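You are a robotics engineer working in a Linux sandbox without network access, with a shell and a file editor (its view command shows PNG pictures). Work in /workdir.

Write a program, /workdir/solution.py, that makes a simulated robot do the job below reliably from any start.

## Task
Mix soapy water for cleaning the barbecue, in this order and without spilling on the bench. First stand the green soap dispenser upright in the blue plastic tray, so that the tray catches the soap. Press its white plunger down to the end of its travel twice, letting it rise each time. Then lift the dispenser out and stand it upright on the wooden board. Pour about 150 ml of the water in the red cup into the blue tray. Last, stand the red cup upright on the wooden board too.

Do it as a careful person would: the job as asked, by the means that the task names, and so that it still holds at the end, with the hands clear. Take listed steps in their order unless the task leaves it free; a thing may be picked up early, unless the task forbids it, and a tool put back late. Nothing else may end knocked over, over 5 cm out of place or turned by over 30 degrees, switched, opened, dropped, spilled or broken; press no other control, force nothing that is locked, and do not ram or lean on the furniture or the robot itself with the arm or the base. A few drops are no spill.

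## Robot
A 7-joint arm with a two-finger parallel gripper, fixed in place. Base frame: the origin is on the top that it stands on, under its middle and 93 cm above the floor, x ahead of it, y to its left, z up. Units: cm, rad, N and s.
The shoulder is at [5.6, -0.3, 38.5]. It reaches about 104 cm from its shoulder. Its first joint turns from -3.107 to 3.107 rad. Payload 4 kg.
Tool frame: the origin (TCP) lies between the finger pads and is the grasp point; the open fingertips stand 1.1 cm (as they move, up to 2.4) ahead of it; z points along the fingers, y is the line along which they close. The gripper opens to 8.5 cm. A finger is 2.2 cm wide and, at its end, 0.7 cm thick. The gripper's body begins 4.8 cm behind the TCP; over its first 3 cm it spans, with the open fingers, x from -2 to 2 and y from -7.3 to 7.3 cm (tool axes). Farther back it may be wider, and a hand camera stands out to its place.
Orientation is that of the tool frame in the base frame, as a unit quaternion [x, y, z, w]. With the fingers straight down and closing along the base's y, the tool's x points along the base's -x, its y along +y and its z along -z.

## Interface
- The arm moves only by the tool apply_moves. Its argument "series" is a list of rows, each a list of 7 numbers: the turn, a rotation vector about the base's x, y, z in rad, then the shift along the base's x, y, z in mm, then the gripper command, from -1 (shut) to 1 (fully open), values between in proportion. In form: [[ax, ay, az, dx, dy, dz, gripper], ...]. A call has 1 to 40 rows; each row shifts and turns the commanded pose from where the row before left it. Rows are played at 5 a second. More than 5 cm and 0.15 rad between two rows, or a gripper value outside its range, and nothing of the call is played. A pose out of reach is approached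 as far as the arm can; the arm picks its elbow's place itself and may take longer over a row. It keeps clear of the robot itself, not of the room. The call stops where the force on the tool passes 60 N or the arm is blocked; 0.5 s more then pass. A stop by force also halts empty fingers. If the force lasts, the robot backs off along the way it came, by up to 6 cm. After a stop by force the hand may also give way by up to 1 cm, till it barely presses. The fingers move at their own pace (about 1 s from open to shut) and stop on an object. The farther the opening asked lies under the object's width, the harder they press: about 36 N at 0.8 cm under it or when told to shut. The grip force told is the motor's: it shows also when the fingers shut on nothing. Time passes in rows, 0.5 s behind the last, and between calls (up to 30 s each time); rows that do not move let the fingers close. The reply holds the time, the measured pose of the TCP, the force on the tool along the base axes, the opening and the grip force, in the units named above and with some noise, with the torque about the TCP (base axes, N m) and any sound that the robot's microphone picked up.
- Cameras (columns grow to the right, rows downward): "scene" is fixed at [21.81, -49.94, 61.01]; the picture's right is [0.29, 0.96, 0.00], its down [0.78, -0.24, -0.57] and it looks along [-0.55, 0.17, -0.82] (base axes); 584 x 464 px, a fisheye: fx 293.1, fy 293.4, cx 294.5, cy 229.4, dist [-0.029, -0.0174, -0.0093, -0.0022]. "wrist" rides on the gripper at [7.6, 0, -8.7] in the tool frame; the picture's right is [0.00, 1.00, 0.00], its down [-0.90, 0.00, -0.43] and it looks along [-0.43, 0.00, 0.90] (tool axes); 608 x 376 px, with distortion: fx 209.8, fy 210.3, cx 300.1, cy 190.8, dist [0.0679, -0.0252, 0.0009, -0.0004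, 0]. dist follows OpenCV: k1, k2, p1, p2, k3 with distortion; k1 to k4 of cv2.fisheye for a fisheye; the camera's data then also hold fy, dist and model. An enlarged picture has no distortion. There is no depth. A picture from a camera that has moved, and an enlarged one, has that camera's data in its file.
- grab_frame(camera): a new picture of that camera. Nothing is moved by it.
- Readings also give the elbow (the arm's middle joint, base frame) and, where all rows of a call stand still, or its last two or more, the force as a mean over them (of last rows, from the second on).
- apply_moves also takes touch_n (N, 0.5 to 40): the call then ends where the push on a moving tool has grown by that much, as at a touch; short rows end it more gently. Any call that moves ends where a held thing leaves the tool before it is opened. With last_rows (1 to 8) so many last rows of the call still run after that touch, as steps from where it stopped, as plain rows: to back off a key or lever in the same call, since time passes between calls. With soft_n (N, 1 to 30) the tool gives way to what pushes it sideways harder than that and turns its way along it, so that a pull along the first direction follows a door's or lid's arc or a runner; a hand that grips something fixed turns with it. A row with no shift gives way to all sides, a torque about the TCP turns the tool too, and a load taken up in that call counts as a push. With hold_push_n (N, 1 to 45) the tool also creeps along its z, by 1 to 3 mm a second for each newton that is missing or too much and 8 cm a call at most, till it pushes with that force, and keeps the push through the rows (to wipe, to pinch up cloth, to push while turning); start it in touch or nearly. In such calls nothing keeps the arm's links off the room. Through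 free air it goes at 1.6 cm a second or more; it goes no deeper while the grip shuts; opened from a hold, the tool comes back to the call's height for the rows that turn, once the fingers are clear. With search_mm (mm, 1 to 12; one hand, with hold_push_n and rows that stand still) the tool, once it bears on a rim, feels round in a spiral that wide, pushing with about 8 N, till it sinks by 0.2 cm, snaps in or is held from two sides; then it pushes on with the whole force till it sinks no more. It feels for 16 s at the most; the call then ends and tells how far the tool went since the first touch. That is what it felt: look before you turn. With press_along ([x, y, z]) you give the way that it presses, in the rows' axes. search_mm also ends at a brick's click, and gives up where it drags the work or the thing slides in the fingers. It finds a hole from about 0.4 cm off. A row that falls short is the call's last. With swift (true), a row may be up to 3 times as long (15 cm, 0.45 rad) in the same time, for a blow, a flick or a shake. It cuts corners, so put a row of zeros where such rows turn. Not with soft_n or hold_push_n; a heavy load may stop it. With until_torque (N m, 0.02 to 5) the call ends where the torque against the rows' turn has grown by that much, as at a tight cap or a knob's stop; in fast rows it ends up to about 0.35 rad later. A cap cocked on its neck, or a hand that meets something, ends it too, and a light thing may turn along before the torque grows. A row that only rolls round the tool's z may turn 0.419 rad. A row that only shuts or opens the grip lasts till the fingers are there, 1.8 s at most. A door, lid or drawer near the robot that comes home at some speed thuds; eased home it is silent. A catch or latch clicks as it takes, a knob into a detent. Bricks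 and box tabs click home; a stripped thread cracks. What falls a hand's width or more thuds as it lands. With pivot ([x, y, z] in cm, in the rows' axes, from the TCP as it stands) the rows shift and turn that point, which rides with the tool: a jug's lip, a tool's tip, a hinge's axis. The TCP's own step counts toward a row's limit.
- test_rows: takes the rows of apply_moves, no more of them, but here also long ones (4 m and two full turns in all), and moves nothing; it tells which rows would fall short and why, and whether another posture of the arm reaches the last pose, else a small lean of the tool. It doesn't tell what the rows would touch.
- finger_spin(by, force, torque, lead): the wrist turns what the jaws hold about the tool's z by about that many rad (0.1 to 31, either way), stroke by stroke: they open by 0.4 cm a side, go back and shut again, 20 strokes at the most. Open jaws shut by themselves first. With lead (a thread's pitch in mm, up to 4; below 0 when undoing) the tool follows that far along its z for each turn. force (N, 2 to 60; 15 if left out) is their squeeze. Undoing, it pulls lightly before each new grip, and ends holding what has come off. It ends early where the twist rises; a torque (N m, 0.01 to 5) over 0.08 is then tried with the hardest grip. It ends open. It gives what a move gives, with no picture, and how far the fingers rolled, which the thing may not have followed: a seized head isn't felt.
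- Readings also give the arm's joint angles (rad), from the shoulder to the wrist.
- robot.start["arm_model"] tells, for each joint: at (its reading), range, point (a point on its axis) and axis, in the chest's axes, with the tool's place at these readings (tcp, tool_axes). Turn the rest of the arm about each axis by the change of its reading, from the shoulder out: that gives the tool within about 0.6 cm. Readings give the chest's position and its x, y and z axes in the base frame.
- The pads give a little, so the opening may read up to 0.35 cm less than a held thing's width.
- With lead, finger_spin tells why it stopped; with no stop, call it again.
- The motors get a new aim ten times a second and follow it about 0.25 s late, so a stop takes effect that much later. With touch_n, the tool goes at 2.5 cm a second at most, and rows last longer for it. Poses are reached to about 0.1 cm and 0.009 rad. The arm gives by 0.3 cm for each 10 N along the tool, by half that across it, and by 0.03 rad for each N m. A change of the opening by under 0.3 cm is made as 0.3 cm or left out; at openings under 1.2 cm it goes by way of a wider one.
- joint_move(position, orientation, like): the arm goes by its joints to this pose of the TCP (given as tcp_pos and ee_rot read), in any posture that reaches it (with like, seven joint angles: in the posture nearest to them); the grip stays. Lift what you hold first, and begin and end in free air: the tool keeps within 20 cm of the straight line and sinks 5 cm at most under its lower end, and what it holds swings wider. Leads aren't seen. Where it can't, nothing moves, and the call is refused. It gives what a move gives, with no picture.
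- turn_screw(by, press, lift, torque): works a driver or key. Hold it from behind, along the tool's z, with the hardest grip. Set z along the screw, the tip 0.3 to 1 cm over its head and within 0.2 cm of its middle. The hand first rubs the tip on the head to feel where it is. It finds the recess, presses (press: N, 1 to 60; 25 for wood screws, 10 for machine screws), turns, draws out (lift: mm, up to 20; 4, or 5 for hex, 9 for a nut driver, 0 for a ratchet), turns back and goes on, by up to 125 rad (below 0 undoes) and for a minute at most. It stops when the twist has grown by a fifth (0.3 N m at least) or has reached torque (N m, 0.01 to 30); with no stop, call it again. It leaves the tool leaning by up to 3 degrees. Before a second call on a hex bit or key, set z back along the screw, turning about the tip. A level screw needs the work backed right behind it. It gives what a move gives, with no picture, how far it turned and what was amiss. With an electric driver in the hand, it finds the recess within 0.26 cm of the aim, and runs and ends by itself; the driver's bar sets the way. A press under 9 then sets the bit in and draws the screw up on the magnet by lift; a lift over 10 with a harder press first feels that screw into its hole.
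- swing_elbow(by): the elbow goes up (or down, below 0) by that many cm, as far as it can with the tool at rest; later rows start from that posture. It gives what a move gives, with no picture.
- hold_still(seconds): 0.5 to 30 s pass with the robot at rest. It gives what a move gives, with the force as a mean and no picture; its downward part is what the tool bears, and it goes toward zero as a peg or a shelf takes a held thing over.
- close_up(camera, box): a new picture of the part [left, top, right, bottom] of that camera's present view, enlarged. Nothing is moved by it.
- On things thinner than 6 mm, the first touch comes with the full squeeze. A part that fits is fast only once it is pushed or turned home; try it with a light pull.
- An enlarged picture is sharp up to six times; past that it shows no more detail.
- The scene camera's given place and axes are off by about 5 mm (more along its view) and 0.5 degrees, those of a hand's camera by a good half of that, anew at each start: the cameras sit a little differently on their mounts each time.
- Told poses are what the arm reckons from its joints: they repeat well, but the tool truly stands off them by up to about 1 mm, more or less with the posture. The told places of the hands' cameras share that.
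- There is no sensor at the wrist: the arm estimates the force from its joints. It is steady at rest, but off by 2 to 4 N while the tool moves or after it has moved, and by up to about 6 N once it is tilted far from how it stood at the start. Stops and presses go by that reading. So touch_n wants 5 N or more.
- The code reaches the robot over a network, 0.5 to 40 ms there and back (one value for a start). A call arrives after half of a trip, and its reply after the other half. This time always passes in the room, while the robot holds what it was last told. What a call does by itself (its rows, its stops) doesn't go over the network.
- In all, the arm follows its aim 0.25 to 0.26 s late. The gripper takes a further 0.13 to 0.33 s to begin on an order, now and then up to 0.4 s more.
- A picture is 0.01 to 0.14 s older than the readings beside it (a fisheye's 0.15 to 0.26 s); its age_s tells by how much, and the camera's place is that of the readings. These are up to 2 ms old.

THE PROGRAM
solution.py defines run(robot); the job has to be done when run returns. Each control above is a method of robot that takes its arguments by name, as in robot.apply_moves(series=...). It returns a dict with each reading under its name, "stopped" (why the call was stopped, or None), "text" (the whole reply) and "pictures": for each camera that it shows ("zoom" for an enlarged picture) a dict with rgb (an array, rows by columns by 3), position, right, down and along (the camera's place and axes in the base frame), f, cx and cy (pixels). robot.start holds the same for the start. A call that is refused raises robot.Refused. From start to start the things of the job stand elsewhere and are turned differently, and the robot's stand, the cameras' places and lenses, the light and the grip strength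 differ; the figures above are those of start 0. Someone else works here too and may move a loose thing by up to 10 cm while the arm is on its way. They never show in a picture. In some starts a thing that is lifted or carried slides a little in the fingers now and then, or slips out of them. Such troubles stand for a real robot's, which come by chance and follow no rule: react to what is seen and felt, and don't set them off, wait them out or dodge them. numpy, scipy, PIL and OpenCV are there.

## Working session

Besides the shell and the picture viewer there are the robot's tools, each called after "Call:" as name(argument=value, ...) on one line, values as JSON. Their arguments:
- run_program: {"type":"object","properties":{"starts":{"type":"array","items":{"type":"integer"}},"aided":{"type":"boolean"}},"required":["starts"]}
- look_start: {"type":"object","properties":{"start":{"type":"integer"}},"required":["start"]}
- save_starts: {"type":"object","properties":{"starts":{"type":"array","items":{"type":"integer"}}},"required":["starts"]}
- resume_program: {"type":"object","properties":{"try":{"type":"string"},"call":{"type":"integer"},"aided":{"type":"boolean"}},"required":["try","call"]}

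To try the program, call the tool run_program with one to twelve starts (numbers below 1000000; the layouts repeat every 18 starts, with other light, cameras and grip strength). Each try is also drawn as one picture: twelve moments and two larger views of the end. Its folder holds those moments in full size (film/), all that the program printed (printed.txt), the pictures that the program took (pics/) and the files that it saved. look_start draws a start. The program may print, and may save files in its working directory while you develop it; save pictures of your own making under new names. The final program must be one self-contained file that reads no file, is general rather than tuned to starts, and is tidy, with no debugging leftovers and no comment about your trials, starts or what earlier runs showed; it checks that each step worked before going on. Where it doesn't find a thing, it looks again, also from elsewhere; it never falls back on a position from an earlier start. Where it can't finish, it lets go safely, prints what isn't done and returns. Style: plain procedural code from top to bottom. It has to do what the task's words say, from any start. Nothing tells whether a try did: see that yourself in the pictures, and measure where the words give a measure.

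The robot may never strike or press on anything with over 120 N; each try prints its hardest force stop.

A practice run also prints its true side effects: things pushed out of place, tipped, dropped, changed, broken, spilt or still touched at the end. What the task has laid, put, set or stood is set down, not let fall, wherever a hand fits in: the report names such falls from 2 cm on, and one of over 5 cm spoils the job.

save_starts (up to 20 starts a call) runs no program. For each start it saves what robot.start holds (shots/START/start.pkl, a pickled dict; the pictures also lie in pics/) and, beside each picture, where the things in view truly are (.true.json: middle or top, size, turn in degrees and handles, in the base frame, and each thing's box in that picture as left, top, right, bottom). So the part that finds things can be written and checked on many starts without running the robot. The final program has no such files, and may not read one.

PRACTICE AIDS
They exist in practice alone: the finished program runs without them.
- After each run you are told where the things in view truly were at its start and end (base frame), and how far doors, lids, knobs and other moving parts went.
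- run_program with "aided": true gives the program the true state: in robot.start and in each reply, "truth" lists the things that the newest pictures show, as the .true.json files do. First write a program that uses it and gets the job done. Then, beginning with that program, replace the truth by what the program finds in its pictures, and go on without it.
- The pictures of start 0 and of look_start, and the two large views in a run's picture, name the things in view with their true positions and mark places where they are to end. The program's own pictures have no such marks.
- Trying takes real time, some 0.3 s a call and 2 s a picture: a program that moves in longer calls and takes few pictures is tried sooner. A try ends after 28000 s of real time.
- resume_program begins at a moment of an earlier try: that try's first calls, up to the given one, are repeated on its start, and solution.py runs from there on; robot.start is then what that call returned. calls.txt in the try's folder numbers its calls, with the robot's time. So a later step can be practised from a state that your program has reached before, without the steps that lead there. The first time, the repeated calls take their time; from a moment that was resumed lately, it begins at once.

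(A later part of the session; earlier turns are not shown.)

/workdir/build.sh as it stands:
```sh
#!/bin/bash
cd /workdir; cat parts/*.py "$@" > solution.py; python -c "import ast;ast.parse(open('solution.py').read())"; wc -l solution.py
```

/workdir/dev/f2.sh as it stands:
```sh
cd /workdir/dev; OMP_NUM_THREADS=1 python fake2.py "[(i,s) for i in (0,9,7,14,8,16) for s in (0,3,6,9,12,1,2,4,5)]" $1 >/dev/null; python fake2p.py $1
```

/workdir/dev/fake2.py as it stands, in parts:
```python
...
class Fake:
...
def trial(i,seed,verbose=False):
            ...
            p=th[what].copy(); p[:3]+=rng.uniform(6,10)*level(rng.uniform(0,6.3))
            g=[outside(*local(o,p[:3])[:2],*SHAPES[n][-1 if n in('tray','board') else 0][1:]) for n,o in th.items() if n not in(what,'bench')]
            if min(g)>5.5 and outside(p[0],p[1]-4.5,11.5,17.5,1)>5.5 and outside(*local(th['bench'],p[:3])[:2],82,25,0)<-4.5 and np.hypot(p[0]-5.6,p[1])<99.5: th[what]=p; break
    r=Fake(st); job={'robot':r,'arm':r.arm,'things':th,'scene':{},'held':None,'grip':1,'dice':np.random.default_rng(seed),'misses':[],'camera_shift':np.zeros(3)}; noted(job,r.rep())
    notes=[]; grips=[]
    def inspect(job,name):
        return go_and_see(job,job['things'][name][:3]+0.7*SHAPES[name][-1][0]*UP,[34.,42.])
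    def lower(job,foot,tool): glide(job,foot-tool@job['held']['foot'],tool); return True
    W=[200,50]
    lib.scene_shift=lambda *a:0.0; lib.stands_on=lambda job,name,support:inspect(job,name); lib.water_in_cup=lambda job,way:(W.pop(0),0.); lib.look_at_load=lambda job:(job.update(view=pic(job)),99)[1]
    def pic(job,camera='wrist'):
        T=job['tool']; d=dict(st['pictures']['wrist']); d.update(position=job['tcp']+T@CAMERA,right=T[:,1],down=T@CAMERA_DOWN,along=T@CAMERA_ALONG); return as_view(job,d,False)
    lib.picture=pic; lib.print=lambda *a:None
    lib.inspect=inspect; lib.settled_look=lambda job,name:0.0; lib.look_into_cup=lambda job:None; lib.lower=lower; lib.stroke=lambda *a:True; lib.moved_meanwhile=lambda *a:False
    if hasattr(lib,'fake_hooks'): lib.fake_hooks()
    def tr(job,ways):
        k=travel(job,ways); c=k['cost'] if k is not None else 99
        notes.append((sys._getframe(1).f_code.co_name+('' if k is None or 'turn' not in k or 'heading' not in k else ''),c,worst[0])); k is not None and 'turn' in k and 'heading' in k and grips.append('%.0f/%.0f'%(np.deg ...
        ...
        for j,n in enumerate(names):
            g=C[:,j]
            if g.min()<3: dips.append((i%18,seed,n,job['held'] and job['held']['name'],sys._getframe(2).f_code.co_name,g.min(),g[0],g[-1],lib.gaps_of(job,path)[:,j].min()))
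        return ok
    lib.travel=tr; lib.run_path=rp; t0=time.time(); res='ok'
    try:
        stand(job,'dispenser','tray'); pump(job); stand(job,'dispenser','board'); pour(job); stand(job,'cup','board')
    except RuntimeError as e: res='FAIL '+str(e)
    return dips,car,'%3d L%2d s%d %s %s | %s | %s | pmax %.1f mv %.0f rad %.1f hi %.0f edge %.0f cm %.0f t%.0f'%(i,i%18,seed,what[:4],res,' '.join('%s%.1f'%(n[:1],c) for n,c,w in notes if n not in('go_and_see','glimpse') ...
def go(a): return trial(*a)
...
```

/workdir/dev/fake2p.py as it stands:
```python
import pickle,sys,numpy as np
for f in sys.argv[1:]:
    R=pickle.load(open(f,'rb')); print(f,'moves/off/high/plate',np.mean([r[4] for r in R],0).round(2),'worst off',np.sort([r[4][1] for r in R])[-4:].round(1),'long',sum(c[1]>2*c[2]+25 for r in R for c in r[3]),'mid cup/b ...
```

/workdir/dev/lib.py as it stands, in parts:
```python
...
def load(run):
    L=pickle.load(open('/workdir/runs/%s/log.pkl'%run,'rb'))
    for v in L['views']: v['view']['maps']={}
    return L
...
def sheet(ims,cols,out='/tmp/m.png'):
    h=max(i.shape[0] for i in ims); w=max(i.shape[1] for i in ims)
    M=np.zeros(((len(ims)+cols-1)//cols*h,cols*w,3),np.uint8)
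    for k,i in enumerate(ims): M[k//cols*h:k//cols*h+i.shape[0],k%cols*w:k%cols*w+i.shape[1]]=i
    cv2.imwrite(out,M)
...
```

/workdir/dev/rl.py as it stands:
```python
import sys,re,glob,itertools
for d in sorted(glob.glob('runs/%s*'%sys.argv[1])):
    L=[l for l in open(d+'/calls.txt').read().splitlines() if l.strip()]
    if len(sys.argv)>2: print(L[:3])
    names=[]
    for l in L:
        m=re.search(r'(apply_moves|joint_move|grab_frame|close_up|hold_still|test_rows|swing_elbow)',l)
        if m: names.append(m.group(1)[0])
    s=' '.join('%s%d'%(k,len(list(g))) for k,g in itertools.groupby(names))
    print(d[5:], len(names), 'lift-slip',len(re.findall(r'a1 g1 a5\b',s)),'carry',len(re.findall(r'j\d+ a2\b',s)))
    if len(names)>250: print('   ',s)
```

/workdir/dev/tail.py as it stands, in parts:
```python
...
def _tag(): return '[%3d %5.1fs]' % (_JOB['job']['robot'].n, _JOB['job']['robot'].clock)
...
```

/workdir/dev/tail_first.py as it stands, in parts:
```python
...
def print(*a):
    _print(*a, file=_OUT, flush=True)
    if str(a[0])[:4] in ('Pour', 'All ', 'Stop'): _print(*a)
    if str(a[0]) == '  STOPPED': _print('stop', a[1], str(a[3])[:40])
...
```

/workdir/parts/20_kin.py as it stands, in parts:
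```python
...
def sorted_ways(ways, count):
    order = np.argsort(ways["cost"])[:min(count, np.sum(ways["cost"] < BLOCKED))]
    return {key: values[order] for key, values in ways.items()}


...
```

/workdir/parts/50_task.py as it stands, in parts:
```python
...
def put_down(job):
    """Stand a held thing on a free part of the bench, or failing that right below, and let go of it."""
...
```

```bash
cd /workdir/dev && cat lib.py | head -20 && python - <<'EOF'
s=open('fake2.py').read()
s=s.replace("lib.look_at_load=lambda job:(job.update(view=pic(job)),99)[1]","lib.look_at_load=jiggle; lib.set_upright=lambda job:None; lib.put_down=pd")
s=s.replace("    W=[200,50]\n","""    W=[200,50]; downs=[]
    def jiggle(job):
        h=job['held']; job['view']=pic(job)
        if 'j' not in h: h['j']=1; h['foot']=h['foot']+h['axes']@(rng.normal(0,1,3)*[.1,.1,.2])
        return 99
    def pd(job): downs.append(job['held']['name']); put_down(job)
""")
s=s.replace("return dips,car,'%3d","return dips,car,'D%d '%len(downs)+'%3d")
open('fake3.py','w').write(s)
EOF
time OMP_NUM_THREADS=1 timeout 570 python fake3.py "[(i,s) for i in range(18) for s in (0,1,2)]" h_new.pkl >/dev/null; python fake2p.py h_new.pkl; python -c "
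import pickle
for r in pickle.load(open('h_new.pkl','rb')): print(r[2].split('| pmax')[0][:130])"
```

```text
import sys,time,pickle,glob,numpy as np
exec(''.join(open(f).read() for f in sorted(glob.glob('/workdir/parts/*.py'))))
np.set_printoptions(linewidth=200,suppress=True,precision=2)
NAMES={'board':'wooden board','tray':'blue plastic tray','dispenser':'dish soap dispenser','cup':'plastic cup','bottle':'washing-up liquid'}
def load(run):
    L=pickle.load(open('/workdir/runs/%s/log.pkl'%run,'rb'))
    for v in L['views']: v['view']['maps']={}
    return L
def true_place(v,name):
    t=v['truth'].get(NAMES[name])
    if t is None: return None
    return np.array([*t['centre'][:2],t['foot_top_z'][0],np.radians(t['yaw']-(90 if name=='dispenser' else 0))])
def draw(view,sets,centre,half=90,k=3,name=None):
    u,v,_=project(view,centre); x0=int(np.clip(u-half,0,view['rgb'].shape[1]-2*half)); y0=int(np.clip(v-half,0,view['rgb'].shape[0]-2*half))
    src=view['rgb'][...,::-1] if name is None else np.repeat((255*np.clip(likeness(view,name),0,1)).astype('u1')[...,None],3,2)
    im=cv2.resize(np.ascontiguousarray(src[y0:y0+2*half,x0:x0+2*half]),None,fx=k,fy=k,interpolation=cv2.INTER_CUBIC)
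    for P,c in sets:
        u,v,_=project(view,P)
        for a,b in zip(u,v): cv2.circle(im,(int((a-x0+.5)*k),int((b-y0+.5)*k)),1,c,-1)
    return im
h_new.pkl moves/off/high/plate [34.8   0.13  0.56  0.  ] worst off [0.2 0.6 2.9 3.1] long 11 mid cup/bottle [1.1 1.4 1.5 1.9 2. ] fail 0
D0   0 L 0 s0  ok | t7.2 c1.5 p1.2 t3.3 c1.2 t4.3 c2.1 c1.6 | 48/-1 33/79 
D0   0 L 0 s1 disp ok | t4.4 c1.8 p1.2 t2.8 c1.2 t4.0 c2.1 c1.4 | 33/49 33/65 
D0   0 L 0 s2 cup ok | t6.8 c2.4 p1.6 t4.6 c1.2 t3.8 c2.4 c1.1 | 42/-1 33/87 
D0   1 L 1 s0  ok | t3.3 c1.0 p0.7 t2.1 c1.9 t3.2 c2.6 c0.9 | 22/-83 27/-54 
D0   1 L 1 s1 disp ok | t1.9 c0.8 p0.4 t2.4 c2.0 t3.1 c3.5 c0.9 | 33/57 33/56 
D0   1 L 1 s2 cup ok | t2.5 c0.9 p0.5 t2.4 c2.0 t3.3 c2.5 c1.2 | 33/57 33/56 
D0   2 L 2 s0  ok | t3.6 c1.1 p0.0 t2.2 c2.4 t3.5 c2.1 c0.8 | 33/-48 27/2 
D0   2 L 2 s1 disp ok | t4.4 c2.9 p0.3 t2.2 c2.7 t3.5 c2.1 c0.8 | 33/-58 27/-38 
D0   2 L 2 s2 cup ok | t3.7 c2.1 p0.0 t2.1 c2.4 t3.0 c1.7 c0.9 | 33/-58 27/-26 
D0   3 L 3 s0  ok | t3.0 c0.6 p0.6 t3.7 c2.0 t4.0 c2.9 c1.0 | 27/85 22/77 
D0   3 L 3 s1 disp ok | t2.0 c1.0 p0.6 t3.3 c2.0 t4.0 c3.0 c1.1 | 27/65 22/63 
D0   3 L 3 s2 cup ok | t3.3 c1.1 p0.0 t3.4 c2.0 t3.0 c2.4 c0.7 | 27/-85 22/53 
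D0   4 L 4 s0  ok | t4.3 c2.6 p0.0 t2.1 c1.4 t2.5 c1.5 c0.4 | 33/26 27/32 
D0   4 L 4 s1 disp ok | t3.1 c1.1 p0.7 t2.5 c1.5 t3.5 c2.4 c0.9 | 33/-54 33/-38 
D0   4 L 4 s2 cup ok | t3.6 c1.0 p0.7 t2.0 c1.2 t3.3 c2.3 c0.9 | 33/-44 27/-58 
D0   5 L 5 s0  ok | t2.1 c0.7 p0.0 t1.8 c1.2 t3.3 c2.6 c1.0 | 27/16 27/8 
D0   5 L 5 s1 disp ok | t2.6 c1.0 p0.0 t2.3 c1.5 t2.6 c1.7 c0.5 | 33/-34 27/-32 
D0   5 L 5 s2 cup ok | t2.1 c0.8 p0.7 t1.7 c1.1 t2.5 c1.9 c0.3 | 27/16 27/-2 
D0   6 L 6 s0  ok | t2.7 c1.0 p0.5 t2.0 c0.7 t3.2 c2.2 c0.5 | 33/12 27/5 
D0   6 L 6 s1 disp ok | t5.7 c3.3 p0.0 t2.5 c1.0 t2.9 c1.9 c0.2 | 33/72 27/61 
D0   6 L 6 s2 cup ok | t2.7 c1.1 p0.5 t2.0 c0.7 t3.1 c2.2 c0.7 | 33/12 27/5 
D0   7 L 7 s0  ok | t6.4 c2.1 p1.6 t2.5 c1.4 t4.8 c3.5 c1.2 | 48/-11 22/12 
D0   7 L 7 s1 disp ok | t3.6 c0.7 p1.6 t2.5 c1.4 t4.8 c3.5 c1.4 | 33/-1 22/12 
D0   7 L 7 s2 cup ok | t6.5 c1.2 p1.5 t3.0 c1.5 t5.3 c3.5 c1.6 | 48/-11 27/-22 
D0   8 L 8 s0  ok | t7.6 c1.3 p0.9 t2.2 c1.0 t2.6 c1.6 c0.7 | 27/-110 27/28 
D0   8 L 8 s1 disp ok | t10.6 c1.5 p0.5 t2.2 c1.0 t2.7 c1.7 c0.5 | 27/-150 27/28 
D0   8 L 8 s2 cup ok | t7.9 c1.3 p0.9 t2.2 c1.3 t3.1 c2.5 c0.7 | 27/-110 27/28 
D0   9 L 9 s0  ok | t5.3 c1.3 p1.4 t3.3 c1.6 t4.9 c3.3 c1.4 | 42/82 27/-30 
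D0   9 L 9 s1 disp ok | t4.9 c1.1 p1.2 t2.8 c1.6 t4.6 c3.2 c1.3 | 42/-28 27/-50 
D0   9 L 9 s2 cup ok | t5.9 c1.2 p1.4 t3.3 c1.6 t4.7 c3.4 c1.4 | 48/62 27/-30 
D0  10 L10 s0  ok | t2.7 c0.9 p0.0 t2.1 c0.9 t2.8 c2.0 c1.1 | 33/-34 27/-31 
D0  10 L10 s1 disp ok | t2.4 c0.8 p0.0 t2.0 c0.9 t2.8 c2.1 c1.1 | 33/-44 27/-31 
D0  10 L10 s2 cup ok | t2.7 c0.9 p0.0 t2.0 c1.0 t2.6 c1.9 c0.2 | 33/-34 27/-31 
D0  11 L11 s0  ok | t2.4 c0.6 p0.9 t2.3 c1.2 t3.5 c3.2 c0.9 | 33/-57 27/-62 
D0  11 L11 s1 disp ok | t2.0 c0.7 p0.9 t2.3 c1.4 t2.8 c2.1 c0.9 | 27/-47 27/-62 
D0  11 L11 s2 cup ok | t2.4 c0.7 p0.9 t2.3 c1.4 t3.1 c2.3 c0.7 | 33/-57 27/-62 
D0  12 L12 s0  ok | t3.7 c0.9 p0.5 t2.9 c1.8 t5.8 c2.2 c0.9 | 22/-68 27/-31 
D0  12 L12 s1 disp ok | t3.0 c0.9 p1.2 t2.9 c1.5 t5.9 c2.2 c1.5 | 33/-78 33/-61 
D0  12 L12 s2 cup ok | t3.7 c1.0 p0.5 t2.4 c1.6 t3.4 c1.9 c0.8 | 22/-68 27/-51 
D0  13 L13 s0  ok | t2.6 c0.6 p0.1 t2.1 c1.7 t4.0 c2.3 c0.6 | 27/-59 27/-23 
D0  13 L13 s1 disp ok | t1.9 c0.7 p0.5 t2.1 c1.7 t3.9 c2.1 c0.8 | 33/-59 27/-23 
D0  13 L13 s2 cup ok | t2.7 c0.9 p0.7 t2.0 c1.6 t3.2 c2.1 c0.8 | 27/-59 22/-3 
D0  14 L14 s0  ok | t5.5 c1.4 p1.1 t3.1 c1.1 t4.5 c3.1 c0.3 | 42/-57 33/-61 
D0  14 L14 s1 disp ok | t6.7 c1.2 p1.2 t3.4 c1.1 t4.5 c3.1 c0.5 | 48/-57 33/-65 
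D0  14 L14 s2 cup ok | t5.4 c1.4 p1.2 t3.1 c1.1 t4.2 c3.1 c0.3 | 42/-57 33/-61 
D0  15 L15 s0  ok | t4.9 c1.7 p0.5 t4.0 c1.9 t2.9 c1.9 c0.5 | 33/-88 33/83 
D0  15 L15 s1 disp ok | t10.8 c1.5 p0.5 t4.0 c2.0 t2.8 c2.7 c0.5 | 27/-128 33/83 
D0  15 L15 s2 cup ok | t4.8 c0.7 p1.1 t2.2 c1.7 t3.3 c2.2 c1.2 | 33/-88 27/-61 
D0  16 L16 s0  ok | t3.4 c1.0 p0.4 t2.8 c4.9 t6.1 c4.5 c2.8 | 33/13 33/42 
D0  16 L16 s1 disp ok | t4.3 c0.7 p0.0 t3.0 c5.0 t5.4 c4.8 c3.0 | 33/-47 27/36 
D0  16 L16 s2 cup ok | t3.4 c1.0 p0.4 t2.9 c5.0 t5.3 c4.3 c2.5 | 33/13 33/52 
D0  17 L17 s0  ok | t2.4 c1.4 p0.6 t2.8 c2.3 t3.9 c3.1 c1.1 | 27/49 27/-73 
D0  17 L17 s1 disp ok | t2.6 c1.7 p1.0 t2.2 c2.2 t3.9 c3.1 c0.7 | 27/-31 27/-41 
D0  17 L17 s2 cup ok | t2.3 c1.5 p0.5 t2.3 c2.3 t4.7 c2.5 c0.9 | 27/49 27/-59 
real	7m53.912s
user	15m24.312s
sys	0m3.201s
```

```bash
cd /workdir && python - <<'EOF'
s=open('dev/tail.py').read()
extra='''
_carry = carry; _refused = set()
def carry(job, support, next_ways):
    key = (job['held']['name'], support)
    if key in _refused: return _carry(job, support, next_ways)
    _refused.add(key); print(_tag(), 'STAGED no way', key)
    return _carry(job, support, lambda *a: sorted_ways(next_ways(*a), 0))
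'''
open('dev/tail_noway.py','w').write(s.replace('#EXTRA',extra))
EOF
./build.sh dev/tail_noway.py
```

```text
1649 solution.py
```

Call:
run_program(starts=[620,623,630])

```text
start 620: the program ran to its end; ended at 608 s after 402 calls; force stops 0; side effects: none; picture: runs/069_start620/film.png
truly, at the start (base frame, cm): dish soap dispenser middle [26.9, 21.1, 6.6], turned 90.0 degrees; blue plastic tray middle [45.9, 25.1, 2.8], turned 134.0 degrees; dish soap pump middle [28.1, 21.1, 16.5], slid to -0.0 (shut 0.0, open 1.3); wooden board middle [84.1, 22.6, 1.1], turned 34.0 degrees; plastic cup middle [23.9, 32.3, 5.0], turned -36.0 degrees
truly, at the end (base frame, cm): dish soap dispenser middle [88.8, 25.9, 8.8], turned 141.0 degrees; blue plastic tray middle [45.9, 25.1, 2.8], turned 134.0 degrees; dish soap pump middle [89.5, 26.9, 18.7], slid to -0.0 (shut 0.0, open 1.3); wooden board middle [84.1, 22.6, 1.1], turned 34.0 degrees; plastic cup middle [74.0, 15.9, 7.2], turned -97.0 degrees
truly, parts that move: dish soap pump slides from 0 (shut) to 13 (open) mm: -0 at the start, -0 to 13 on the way, -0 at the end
Poured about 156 of 200 ml.
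All steps are done.

start 623: the program ran to its end; ended at 698 s after 442 calls; force stops 0; side effects: none; picture: runs/069_start623/film.png
truly, at the start (base frame, cm): dish soap dispenser middle [23.1, -19.7, 6.6], turned 83.0 degrees; blue plastic tray middle [52.3, -19.0, 2.8], turned 167.0 degrees; dish soap pump middle [24.3, -19.9, 16.5], slid to -0.0 (shut 0.0, open 1.3); wooden board middle [73.5, -58.2, 1.1], turned -108.0 degrees; plastic cup middle [37.2, 6.4, 5.0], turned 88.0 degrees; washing-up liquid middle [18.7, 25.7, 11.3], turned 45.0 degrees
truly, at the end (base frame, cm): dish soap dispenser middle [76.6, -47.1, 8.8], turned 28.0 degrees; blue plastic tray middle [52.4, -19.0, 2.8], turned 168.0 degrees; dish soap pump middle [77.2, -48.2, 18.7], slid to -0.0 (shut 0.0, open 1.3); wooden board middle [73.5, -58.2, 1.1], turned -108.0 degrees; plastic cup middle [66.5, -61.4, 7.2], turned -6.0 degrees
truly, parts that move: dish soap pump slides from 0 (shut) to 13 (open) mm: -0 at the start, -0 to 13 on the way, -0 at the end; top bench drawer slides from 0 (shut) to 330 (open) mm: 0 at the start, 0 to 0 on the way, 0 at the end
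stop 40 stopped in row 6: the held thing left th
Poured about 148 of 205 ml.
All steps are done.

start 630: the program ran to its end; ended at 494 s after 330 calls; force stops 0; side effects: none; picture: runs/069_start630/film.png
truly, at the start (base frame, cm): dish soap dispenser middle [5.4, 32.6, 6.6], turned -31.0 degrees; blue plastic tray middle [25.7, -12.6, 2.8], turned -171.0 degrees; dish soap pump middle [4.8, 31.5, 16.5], slid to -0.0 (shut 0.0, open 1.3); wooden board middle [18.2, -54.5, 1.1], turned -151.0 degrees; plastic cup middle [16.7, 28.0, 5.0], turned 10.0 degrees
truly, at the end (base frame, cm): dish soap dispenser middle [27.7, -49.2, 8.8], turned 175.0 degrees; blue plastic tray middle [25.7, -12.6, 2.8], turned -171.0 degrees; dish soap pump middle [27.8, -48.0, 18.7], slid to -0.0 (shut 0.0, open 1.3); wooden board middle [18.2, -54.5, 1.1], turned -151.0 degrees; plastic cup middle [13.6, -57.1, 7.2], turned -120.0 degrees
truly, parts that move: dish soap pump slides from 0 (shut) to 13 (open) mm: -0 at the start, -0 to 13 on the way, -0 at the end; top bench drawer slides from 0 (shut) to 330 (open) mm: 0 at the start, 0 to 0 on the way, 0 at the end
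Poured about 154 of 198 ml.
All steps are done.
```

```bash
cd /workdir && grep -c STAGED runs/069_start6*/debug.txt; ./build.sh && awk 'length>120' solution.py | wc -l && cp solution.py dev/final_h.py && diff dev/final_g.py dev/final_h.py; python dev/rl.py 067 | cut -c1-200
```

```text
runs/069_start620/debug.txt:4
runs/069_start623/debug.txt:4
runs/069_start630/debug.txt:4
1555 solution.py
0
266,268c266,270
<     care = np.full(gaps.shape[-1], 6.0)
<     care[len(STAND):len(STAND + blocks)] *= handled is None
<     nearness = ramp(gaps, 5, 0) ** 2 + care * ramp(gaps, 2.5, 0) ** 2
---
>     care = 6 * ramp(gaps, 2.5, 0) ** 2
>     if handled:
>         others = slice(len(STAND), len(STAND + blocks))
>         care[..., others] = 2.5 * ramp(gaps[..., others], 0.5, 0.1)
>     nearness = ramp(gaps, 5, 0) ** 2 + care
1184c1186
<     Returns that way, or None if the thing has slipped out of the fingers.
---
>     Returns that way, or None if the thing has slipped out or has been put down because this grip does not get there.
1202c1204,1205
<     raise RuntimeError(f"could not bring the {held['name']} to the {support}")
---
>     put_down(job)
>     return None
067_start1170 241 lift-slip 1 carry 0
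067_start1171 196 lift-slip 0 carry 0
067_start1172 216 lift-slip 0 carry 0
067_start1173 178 lift-slip 0 carry 0
067_start1174 210 lift-slip 0 carry 0
067_start1175 271 lift-slip 0 carry 0
    j5 g1 j4 g1 j3 g1 j2 g1 j2 g1 j7 g1 a1 g1 a3 g2 j8 g2 a5 j3 g1 j1 g1 a2 h1 a6 h1 a1 h1 a7 h1 a2 j1 g1 j3 g1 a1 g1 a3 g3 j12 g1 j3 g2 j2 g2 a3 g2 j9 g2 j7 g2 a4 j6 g1 a6 j1 g1 j7 g1 j4 g1 j1 g1 j5 
067_start1176 221 lift-slip 0 carry 0
067_start1177 211 lift-slip 0 carry 0
067_start1178 69 lift-slip 0 carry 0
067_start1179 247 lift-slip 0 carry 0
067_start1180 158 lift-slip 0 carry 0
067_start1181 182 lift-slip 0 carry 0
```

Call:
run_program(starts=[1182,1183,1184,1185,1186,1187,1188,1189,1190,1191,1192,1196])

```text
start 1182: the program ran to its end; ended at 372 s after 238 calls; force stops 0; side effects: none; picture: runs/070_start1182/film.png
truly, at the start (base frame, cm): dish soap dispenser middle [98.8, 14.6, 6.6], turned 11.0 degrees; blue plastic tray middle [68.8, 10.6, 2.8], turned -91.0 degrees; dish soap pump middle [99.0, 13.4, 16.5], slid to -0.0 (shut 0.0, open 1.3); wooden board middle [34.0, -3.0, 1.1], turned 56.0 degrees; plastic cup middle [104.2, -9.8, 5.0], turned -20.0 degrees
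truly, at the end (base frame, cm): dish soap dispenser middle [27.8, -11.9, 8.8], turned -90.0 degrees; blue plastic tray middle [68.8, 10.6, 2.8], turned -91.0 degrees; dish soap pump middle [26.5, -11.9, 18.7], slid to -0.0 (shut 0.0, open 1.3); wooden board middle [34.0, -3.0, 1.1], turned 56.0 degrees; plastic cup middle [40.3, 6.0, 7.2], turned 90.0 degrees
truly, parts that move: dish soap pump slides from 0 (shut) to 13 (open) mm: -0 at the start, -0 to 13 on the way, -0 at the end
Poured about 154 of 204 ml.
All steps are done.

start 1183: the program ran to its end; ended at 424 s after 273 calls; force stops 0; side effects: none; picture: runs/070_start1183/film.png
truly, at the start (base frame, cm): dish soap dispenser middle [95.8, 15.3, 6.6], turned 31.0 degrees; blue plastic tray middle [76.9, 3.9, 2.8], turned 127.0 degrees; dish soap pump middle [96.4, 14.2, 16.5], slid to -0.0 (shut 0.0, open 1.3); wooden board middle [31.0, -1.1, 1.1], turned 108.0 degrees; plastic cup middle [99.4, -7.2, 5.0], turned 27.0 degrees
truly, at the end (base frame, cm): dish soap dispenser middle [34.5, -11.7, 8.8], turned -20.0 degrees; blue plastic tray middle [76.9, 3.9, 2.8], turned 127.0 degrees; dish soap pump middle [34.0, -12.9, 18.7], slid to -0.0 (shut 0.0, open 1.3); wooden board middle [31.0, -1.1, 1.1], turned 108.0 degrees; plastic cup middle [27.7, 9.2, 7.2], turned -176.0 degrees
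truly, parts that move: dish soap pump slides from 0 (shut) to 13 (open) mm: -0 at the start, -0 to 13 on the way, -0 at the end; top bench drawer slides from 0 (shut) to 330 (open) mm: 0 at the start, 0 to 0 on the way, 0 at the end
Poured about 143 of 204 ml.
All steps are done.

start 1184: the program ran to its end; ended at 341 s after 220 calls; force stops 0; side effects: none; picture: runs/070_start1184/film.png
truly, at the start (base frame, cm): dish soap dispenser middle [20.2, 34.2, 6.6], turned -167.0 degrees; blue plastic tray middle [28.9, 13.7, 2.8], turned -175.0 degrees; dish soap pump middle [19.9, 35.4, 16.5], slid to -0.0 (shut 0.0, open 1.3); wooden board middle [3.2, -36.3, 1.1], turned 111.0 degrees; plastic cup middle [18.5, 45.7, 5.0], turned 62.0 degrees
truly, at the end (base frame, cm): dish soap dispenser middle [-1.3, -26.2, 8.8], turned 169.0 degrees; blue plastic tray middle [28.9, 13.7, 2.8], turned -175.0 degrees; dish soap pump middle [-1.0, -25.0, 18.7], slid to -0.0 (shut 0.0, open 1.3); wooden board middle [3.2, -36.3, 1.1], turned 111.0 degrees; plastic cup middle [5.1, -41.2, 7.2], turned -129.0 degrees
truly, parts that move: dish soap pump slides from 0 (shut) to 13 (open) mm: -0 at the start, -0 to 13 on the way, -0 at the end
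Poured about 152 of 205 ml.
All steps are done.

start 1185: the program ran to its end; ended at 301 s after 194 calls; force stops 0; side effects: none; picture: runs/070_start1185/film.png
truly, at the start (base frame, cm): dish soap dispenser middle [58.3, 44.3, 6.6], turned 2.0 degrees; blue plastic tray middle [35.0, 43.9, 2.8], turned -141.0 degrees; dish soap pump middle [58.4, 43.1, 16.5], slid to -0.0 (shut 0.0, open 1.3); wooden board middle [35.5, 7.9, 1.1], turned -139.0 degrees; plastic cup middle [63.5, 55.7, 5.0], turned 73.0 degrees
truly, at the end (base frame, cm): dish soap dispenser middle [43.7, 14.9, 8.8], turned 103.0 degrees; blue plastic tray middle [35.0, 43.9, 2.8], turned -142.0 degrees; dish soap pump middle [44.9, 15.2, 18.7], slid to -0.0 (shut 0.0, open 1.3); wooden board middle [35.5, 7.9, 1.1], turned -139.0 degrees; plastic cup middle [27.9, 8.3, 7.2], turned -42.0 degrees
truly, parts that move: dish soap pump slides from 0 (shut) to 13 (open) mm: -0 at the start, -0 to 13 on the way, -0 at the end
Poured about 145 of 198 ml.
All steps are done.

start 1186: the program ran to its end; ended at 285 s after 181 calls; force stops 0; side effects: none; picture: runs/070_start1186/film.png
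truly, at the start (base frame, cm): dish soap dispenser middle [46.2, -18.0, 6.6], turned -17.0 degrees; blue plastic tray middle [49.9, -41.8, 2.8], turned 126.0 degrees; dish soap pump middle [45.8, -19.2, 16.5], slid to -0.0 (shut 0.0, open 1.3); wooden board middle [76.9, -69.3, 1.1], turned 161.0 degrees; plastic cup middle [25.7, -21.3, 5.0], turned -45.0 degrees
truly, at the end (base frame, cm): dish soap dispenser middle [73.8, -62.9, 8.8], turned 92.0 degrees; blue plastic tray middle [49.9, -41.8, 2.8], turned 126.0 degrees; dish soap pump middle [75.0, -62.8, 18.7], slid to -0.0 (shut 0.0, open 1.3); wooden board middle [76.9, -69.3, 1.1], turned 161.0 degrees; plastic cup middle [64.9, -71.1, 7.2], turned 85.0 degrees
truly, parts that move: dish soap pump slides from 0 (shut) to 13 (open) mm: -0 at the start, -0 to 13 on the way, -0 at the end; top bench drawer slides from 0 (shut) to 330 (open) mm: 0 at the start, 0 to 0 on the way, 0 at the end
Poured about 151 of 204 ml.
All steps are done.

start 1187: the program ran to its end; ended at 416 s after 273 calls; force stops 0; side effects: none; picture: runs/070_start1187/film.png
truly, at the start (base frame, cm): dish soap dispenser middle [90.1, 2.2, 6.6], turned 119.0 degrees; blue plastic tray middle [55.3, 10.4, 2.8], turned -179.0 degrees; dish soap pump middle [91.2, 2.8, 16.5], slid to -0.0 (shut 0.0, open 1.3); wooden board middle [27.8, -10.5, 1.1], turned -80.0 degrees; plastic cup middle [95.5, -13.7, 5.0], turned 130.0 degrees
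truly, at the end (base frame, cm): dish soap dispenser middle [28.2, -15.9, 8.8], turned -86.0 degrees; blue plastic tray middle [55.3, 10.4, 2.8], turned -179.0 degrees; dish soap pump middle [26.9, -16.0, 18.7], slid to -0.0 (shut 0.0, open 1.3); wooden board middle [27.8, -10.5, 1.1], turned -80.0 degrees; plastic cup middle [26.1, 0.5, 7.2], turned -83.0 degrees
truly, parts that move: dish soap pump slides from 0 (shut) to 13 (open) mm: -0 at the start, -0 to 13 on the way, -0 at the end
Poured about 153 of 197 ml.
All steps are done.

start 1188: the program ran to its end; ended at 277 s after 182 calls; force stops 0; side effects: none; picture: runs/070_start1188/film.png
truly, at the start (base frame, cm): dish soap dispenser middle [5.4, 32.6, 6.6], turned -31.0 degrees; blue plastic tray middle [25.7, -12.6, 2.8], turned -171.0 degrees; dish soap pump middle [4.8, 31.5, 16.5], slid to -0.0 (shut 0.0, open 1.3); wooden board middle [18.2, -54.5, 1.1], turned -151.0 degrees; plastic cup middle [16.7, 28.0, 5.0], turned 10.0 degrees
truly, at the end (base frame, cm): dish soap dispenser middle [28.1, -49.1, 8.8], turned 58.0 degrees; blue plastic tray middle [25.7, -12.6, 2.8], turned -171.0 degrees; dish soap pump middle [29.2, -49.7, 18.7], slid to -0.0 (shut 0.0, open 1.3); wooden board middle [18.2, -54.5, 1.1], turned -151.0 degrees; plastic cup middle [13.5, -57.0, 7.2], turned -129.0 degrees
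truly, parts that move: dish soap pump slides from 0 (shut) to 13 (open) mm: -0 at the start, -0 to 13 on the way, -0 at the end; left grill knob turns from 0 (shut) to 180 (open) degrees: 0 at the start, 0 to 0 on the way, 0 at the end
Poured about 154 of 202 ml.
All steps are done.

start 1189: the program ran to its end; ended at 400 s after 266 calls; force stops 0; side effects: none; picture: runs/070_start1189/film.png
truly, at the start (base frame, cm): dish soap dispenser middle [21.1, 31.6, 6.6], turned 127.0 degrees; blue plastic tray middle [25.2, 53.4, 2.8], turned -124.0 degrees; dish soap pump middle [22.1, 32.4, 16.5], slid to -0.0 (shut 0.0, open 1.3); wooden board middle [64.8, 69.2, 1.1], turned 18.0 degrees; plastic cup middle [5.1, 36.8, 5.0], turned 118.0 degrees
truly, at the end (base frame, cm): dish soap dispenser middle [52.9, 71.4, 8.8], turned -171.0 degrees; blue plastic tray middle [25.2, 53.4, 2.8], turned -124.0 degrees; dish soap pump middle [52.7, 72.6, 18.7], slid to -0.0 (shut 0.0, open 1.3); wooden board middle [64.8, 69.2, 1.1], turned 18.0 degrees; plastic cup middle [66.0, 63.9, 7.2], turned -22.0 degrees
truly, parts that move: dish soap pump slides from 0 (shut) to 13 (open) mm: -0 at the start, -0 to 13 on the way, -0 at the end; top bench drawer slides from 0 (shut) to 330 (open) mm: 0 at the start, 0 to 0 on the way, 0 at the end
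Poured about 150 of 200 ml.
All steps are done.

start 1190: the program ran to its end; ended at 298 s after 186 calls; force stops 0; side effects: none; picture: runs/070_start1190/film.png
truly, at the start (base frame, cm): dish soap dispenser middle [28.8, -34.6, 6.6], turned -128.0 degrees; blue plastic tray middle [49.1, -39.0, 2.8], turned 62.0 degrees; dish soap pump middle [27.8, -33.8, 16.5], slid to -0.0 (shut 0.0, open 1.3); wooden board middle [72.8, -65.3, 1.1], turned -51.0 degrees; plastic cup middle [27.2, -13.0, 5.0], turned 14.0 degrees
truly, at the end (base frame, cm): dish soap dispenser middle [69.0, -69.0, 8.8], turned 8.0 degrees; blue plastic tray middle [49.2, -39.0, 2.8], turned 62.0 degrees; dish soap pump middle [69.1, -70.3, 18.7], slid to -0.0 (shut 0.0, open 1.3); wooden board middle [72.8, -65.3, 1.1], turned -51.0 degrees; plastic cup middle [70.1, -53.4, 7.2], turned -69.0 degrees
truly, parts that move: dish soap pump slides from 0 (shut) to 13 (open) mm: -0 at the start, -0 to 13 on the way, -0 at the end; top bench drawer slides from 0 (shut) to 330 (open) mm: 0 at the start, 0 to 0 on the way, 0 at the end
Poured about 155 of 201 ml.
All steps are done.

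start 1191: the program ran to its end; ended at 356 s after 232 calls; force stops 0; side effects: none; picture: runs/070_start1191/film.png
truly, at the start (base frame, cm): dish soap dispenser middle [32.7, 12.1, 6.6], turned 105.0 degrees; blue plastic tray middle [58.2, 8.8, 2.8], turned -153.0 degrees; dish soap pump middle [33.9, 12.4, 16.5], slid to -0.0 (shut 0.0, open 1.3); wooden board middle [102.3, 8.3, 1.1], turned -78.0 degrees; plastic cup middle [15.0, 31.7, 5.0], turned -56.0 degrees
truly, at the end (base frame, cm): dish soap dispenser middle [94.9, 18.6, 8.8], turned 166.0 degrees; blue plastic tray middle [58.2, 8.8, 2.8], turned -153.0 degrees; dish soap pump middle [95.2, 19.8, 18.7], slid to -0.0 (shut 0.0, open 1.3); wooden board middle [102.3, 8.3, 1.1], turned -78.0 degrees; plastic cup middle [97.8, 1.9, 7.2], turned 143.0 degrees
truly, parts that move: dish soap pump slides from 0 (shut) to 13 (open) mm: -0 at the start, -0 to 13 on the way, -0 at the end
Poured about 153 of 205 ml.
All steps are done.

start 1192: the program ran to its end; ended at 297 s after 193 calls; force stops 0; side effects: none; picture: runs/070_start1192/film.png
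truly, at the start (base frame, cm): dish soap dispenser middle [24.2, 18.8, 6.6], turned -44.0 degrees; blue plastic tray middle [28.1, 53.3, 2.8], turned -38.0 degrees; dish soap pump middle [23.3, 17.9, 16.5], slid to -0.0 (shut 0.0, open 1.3); wooden board middle [57.6, 72.7, 1.1], turned -88.0 degrees; plastic cup middle [20.0, 40.0, 5.0], turned -8.0 degrees
truly, at the end (base frame, cm): dish soap dispenser middle [57.8, 61.6, 8.8], turned 51.0 degrees; blue plastic tray middle [28.1, 53.4, 2.8], turned -38.0 degrees; dish soap pump middle [58.7, 60.9, 18.7], slid to -0.0 (shut 0.0, open 1.3); wooden board middle [57.6, 72.7, 1.1], turned -88.0 degrees; plastic cup middle [51.4, 77.7, 7.2], turned -128.0 degrees
truly, parts that move: dish soap pump slides from 0 (shut) to 13 (open) mm: -0 at the start, -0 to 13 on the way, -0 at the end
Poured about 152 of 205 ml.
All steps are done.

start 1196: the program ran to its end; ended at 320 s after 202 calls; force stops 0; side effects: none; picture: runs/070_start1196/film.png
truly, at the start (base frame, cm): dish soap dispenser middle [26.9, 21.1, 6.6], turned 90.0 degrees; blue plastic tray middle [45.9, 25.1, 2.8], turned 134.0 degrees; dish soap pump middle [28.1, 21.1, 16.5], slid to -0.0 (shut 0.0, open 1.3); wooden board middle [84.1, 22.6, 1.1], turned 34.0 degrees; plastic cup middle [23.9, 32.3, 5.0], turned -36.0 degrees
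truly, at the end (base frame, cm): dish soap dispenser middle [78.4, 12.4, 8.8], turned 65.0 degrees; blue plastic tray middle [45.9, 25.1, 2.8], turned 134.0 degrees; dish soap pump middle [79.5, 11.9, 18.7], slid to -0.0 (shut 0.0, open 1.3); wooden board middle [84.1, 22.6, 1.1], turned 34.0 degrees; plastic cup middle [93.3, 28.8, 7.2], turned -178.0 degrees
truly, parts that move: dish soap pump slides from 0 (shut) to 13 (open) mm: -0 at the start, -0 to 13 on the way, -0 at the end; top bench drawer slides from 0 (shut) to 330 (open) mm: 0 at the start, 0 to 0 on the way, 0 at the end
Poured about 151 of 197 ml.
All steps are done.
```

```bash
cd /workdir && cat dev/rl.py; python dev/rl.py 070 | cut -c1-900; python - <<'EOF'
from PIL import Image, ImageDraw
import glob
rs=sorted(glob.glob('runs/070_start*'))
W=Image.new('RGB',(480*3,297*4))
for i,r in enumerate(rs):
    f=sorted(glob.glob(r+'/pics/*_wrist.png'))[-1]
    im=Image.open(f).convert('RGB').resize((480,297)); ImageDraw.Draw(im).text((4,4),r[-4:],fill=(255,0,255)); W.paste(im,((i%3)*480,(i//3)*297))
W.save('dev/sheet.png')
EOF
```

```text
import sys,re,glob,itertools
for d in sorted(glob.glob('runs/%s*'%sys.argv[1])):
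    L=[l for l in open(d+'/calls.txt').read().splitlines() if l.strip()]
    if len(sys.argv)>2: print(L[:3])
    names=[]
    for l in L:
        m=re.search(r'(apply_moves|joint_move|grab_frame|close_up|hold_still|test_rows|swing_elbow)',l)
        if m: names.append(m.group(1)[0])
    s=' '.join('%s%d'%(k,len(list(g))) for k,g in itertools.groupby(names))
    print(d[5:], len(names), 'lift-slip',len(re.findall(r'a1 g1 a5\b',s)),'carry',len(re.findall(r'j\d+ a2\b',s)))
    if len(names)>250: print('   ',s)
070_start1182 238 lift-slip 0 carry 0
070_start1183 273 lift-slip 1 carry 1
    j4 g1 j4 g1 j5 g1 j2 g1 j1 g1 h1 g1 j2 g1 a1 g1 a3 g3 j4 g1 h1 g2 j6 a2 g1 j3 g1 j7 g1 j1 g1 j1 g1 j7 g1 a1 g1 a5 g1 j2 g1 j11 g1 j6 g1 j3 g1 j6 g1 a1 g1 a3 g2 j7 g2 a5 j2 g1 j3 g1 a2 h1 a9 h1 a1 h1 a8 h1 a2 j1 g1 j6 g1 a1 g1 a3 g2 j7 g2 a4 g1 a2 j2 g1 j4 g1 h1 g1 j4 g1 a1 g1 a3 g2 j6 g1 h1 g1 c1 a2 h1 a1 h1 g1 c1 g1 j9 g2 a5 j5 g1 j8 g1
070_start1184 219 lift-slip 0 carry 0
070_start1185 194 lift-slip 0 carry 0
070_start1186 181 lift-slip 0 carry 0
070_start1187 273 lift-slip 1 carry 0
    j2 g1 j3 g1 j4 g1 j2 g1 j1 g1 j4 g1 a1 g1 a5 g1 j4 g1 j5 g1 j5 g1 j2 g1 j5 g1 a1 g1 a3 g2 j11 g2 a4 g1 a2 j10 g1 j7 g1 j2 g1 a2 h1 a7 h1 a1 h1 a6 h1 a2 j1 g1 j7 g1 a1 g1 a3 g3 j20 g1 h1 g2 j5 g2 a4 g1 a2 j2 g1 j8 g1 j3 g1 j5 g1 a1 g1 a3 g3 j4 g2 j6 g1 h1 g1 c1 a2 h1 a1 h1 g1 c1 g2 j5 g2 j4 g2 a5 j5 g1 j10 g1
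070_start1188 182 lift-slip 0 carry 0
070_start1189 265 lift-slip 0 carry 0
    j17 g1 j3 g1 j13 g1 j1 g1 j1 g1 j2 g1 j7 g1 a1 g1 h1 g1 a2 j6 g1 j7 g1 j7 g1 j5 g1 j7 g1 a1 g1 a3 g3 j6 g2 j11 g2 a5 j3 g1 j2 g1 a2 h1 a7 h1 a1 h1 a8 h1 a2 j1 g1 j4 g1 a1 g1 a3 g3 j9 g1 h1 g2 j3 g2 a5 j2 g1 j2 g1 j3 g1 a1 g1 a3 g2 j7 g1 h1 g1 c1 a2 h1 a1 h1 g1 c1 g2 j12 g2 j4 g2 a5 j3 g1 j1 g1
070_start1190 186 lift-slip 0 carry 0
070_start1191 232 lift-slip 0 carry 0
070_start1192 193 lift-slip 0 carry 0
070_start1196 202 lift-slip 0 carry 0
```

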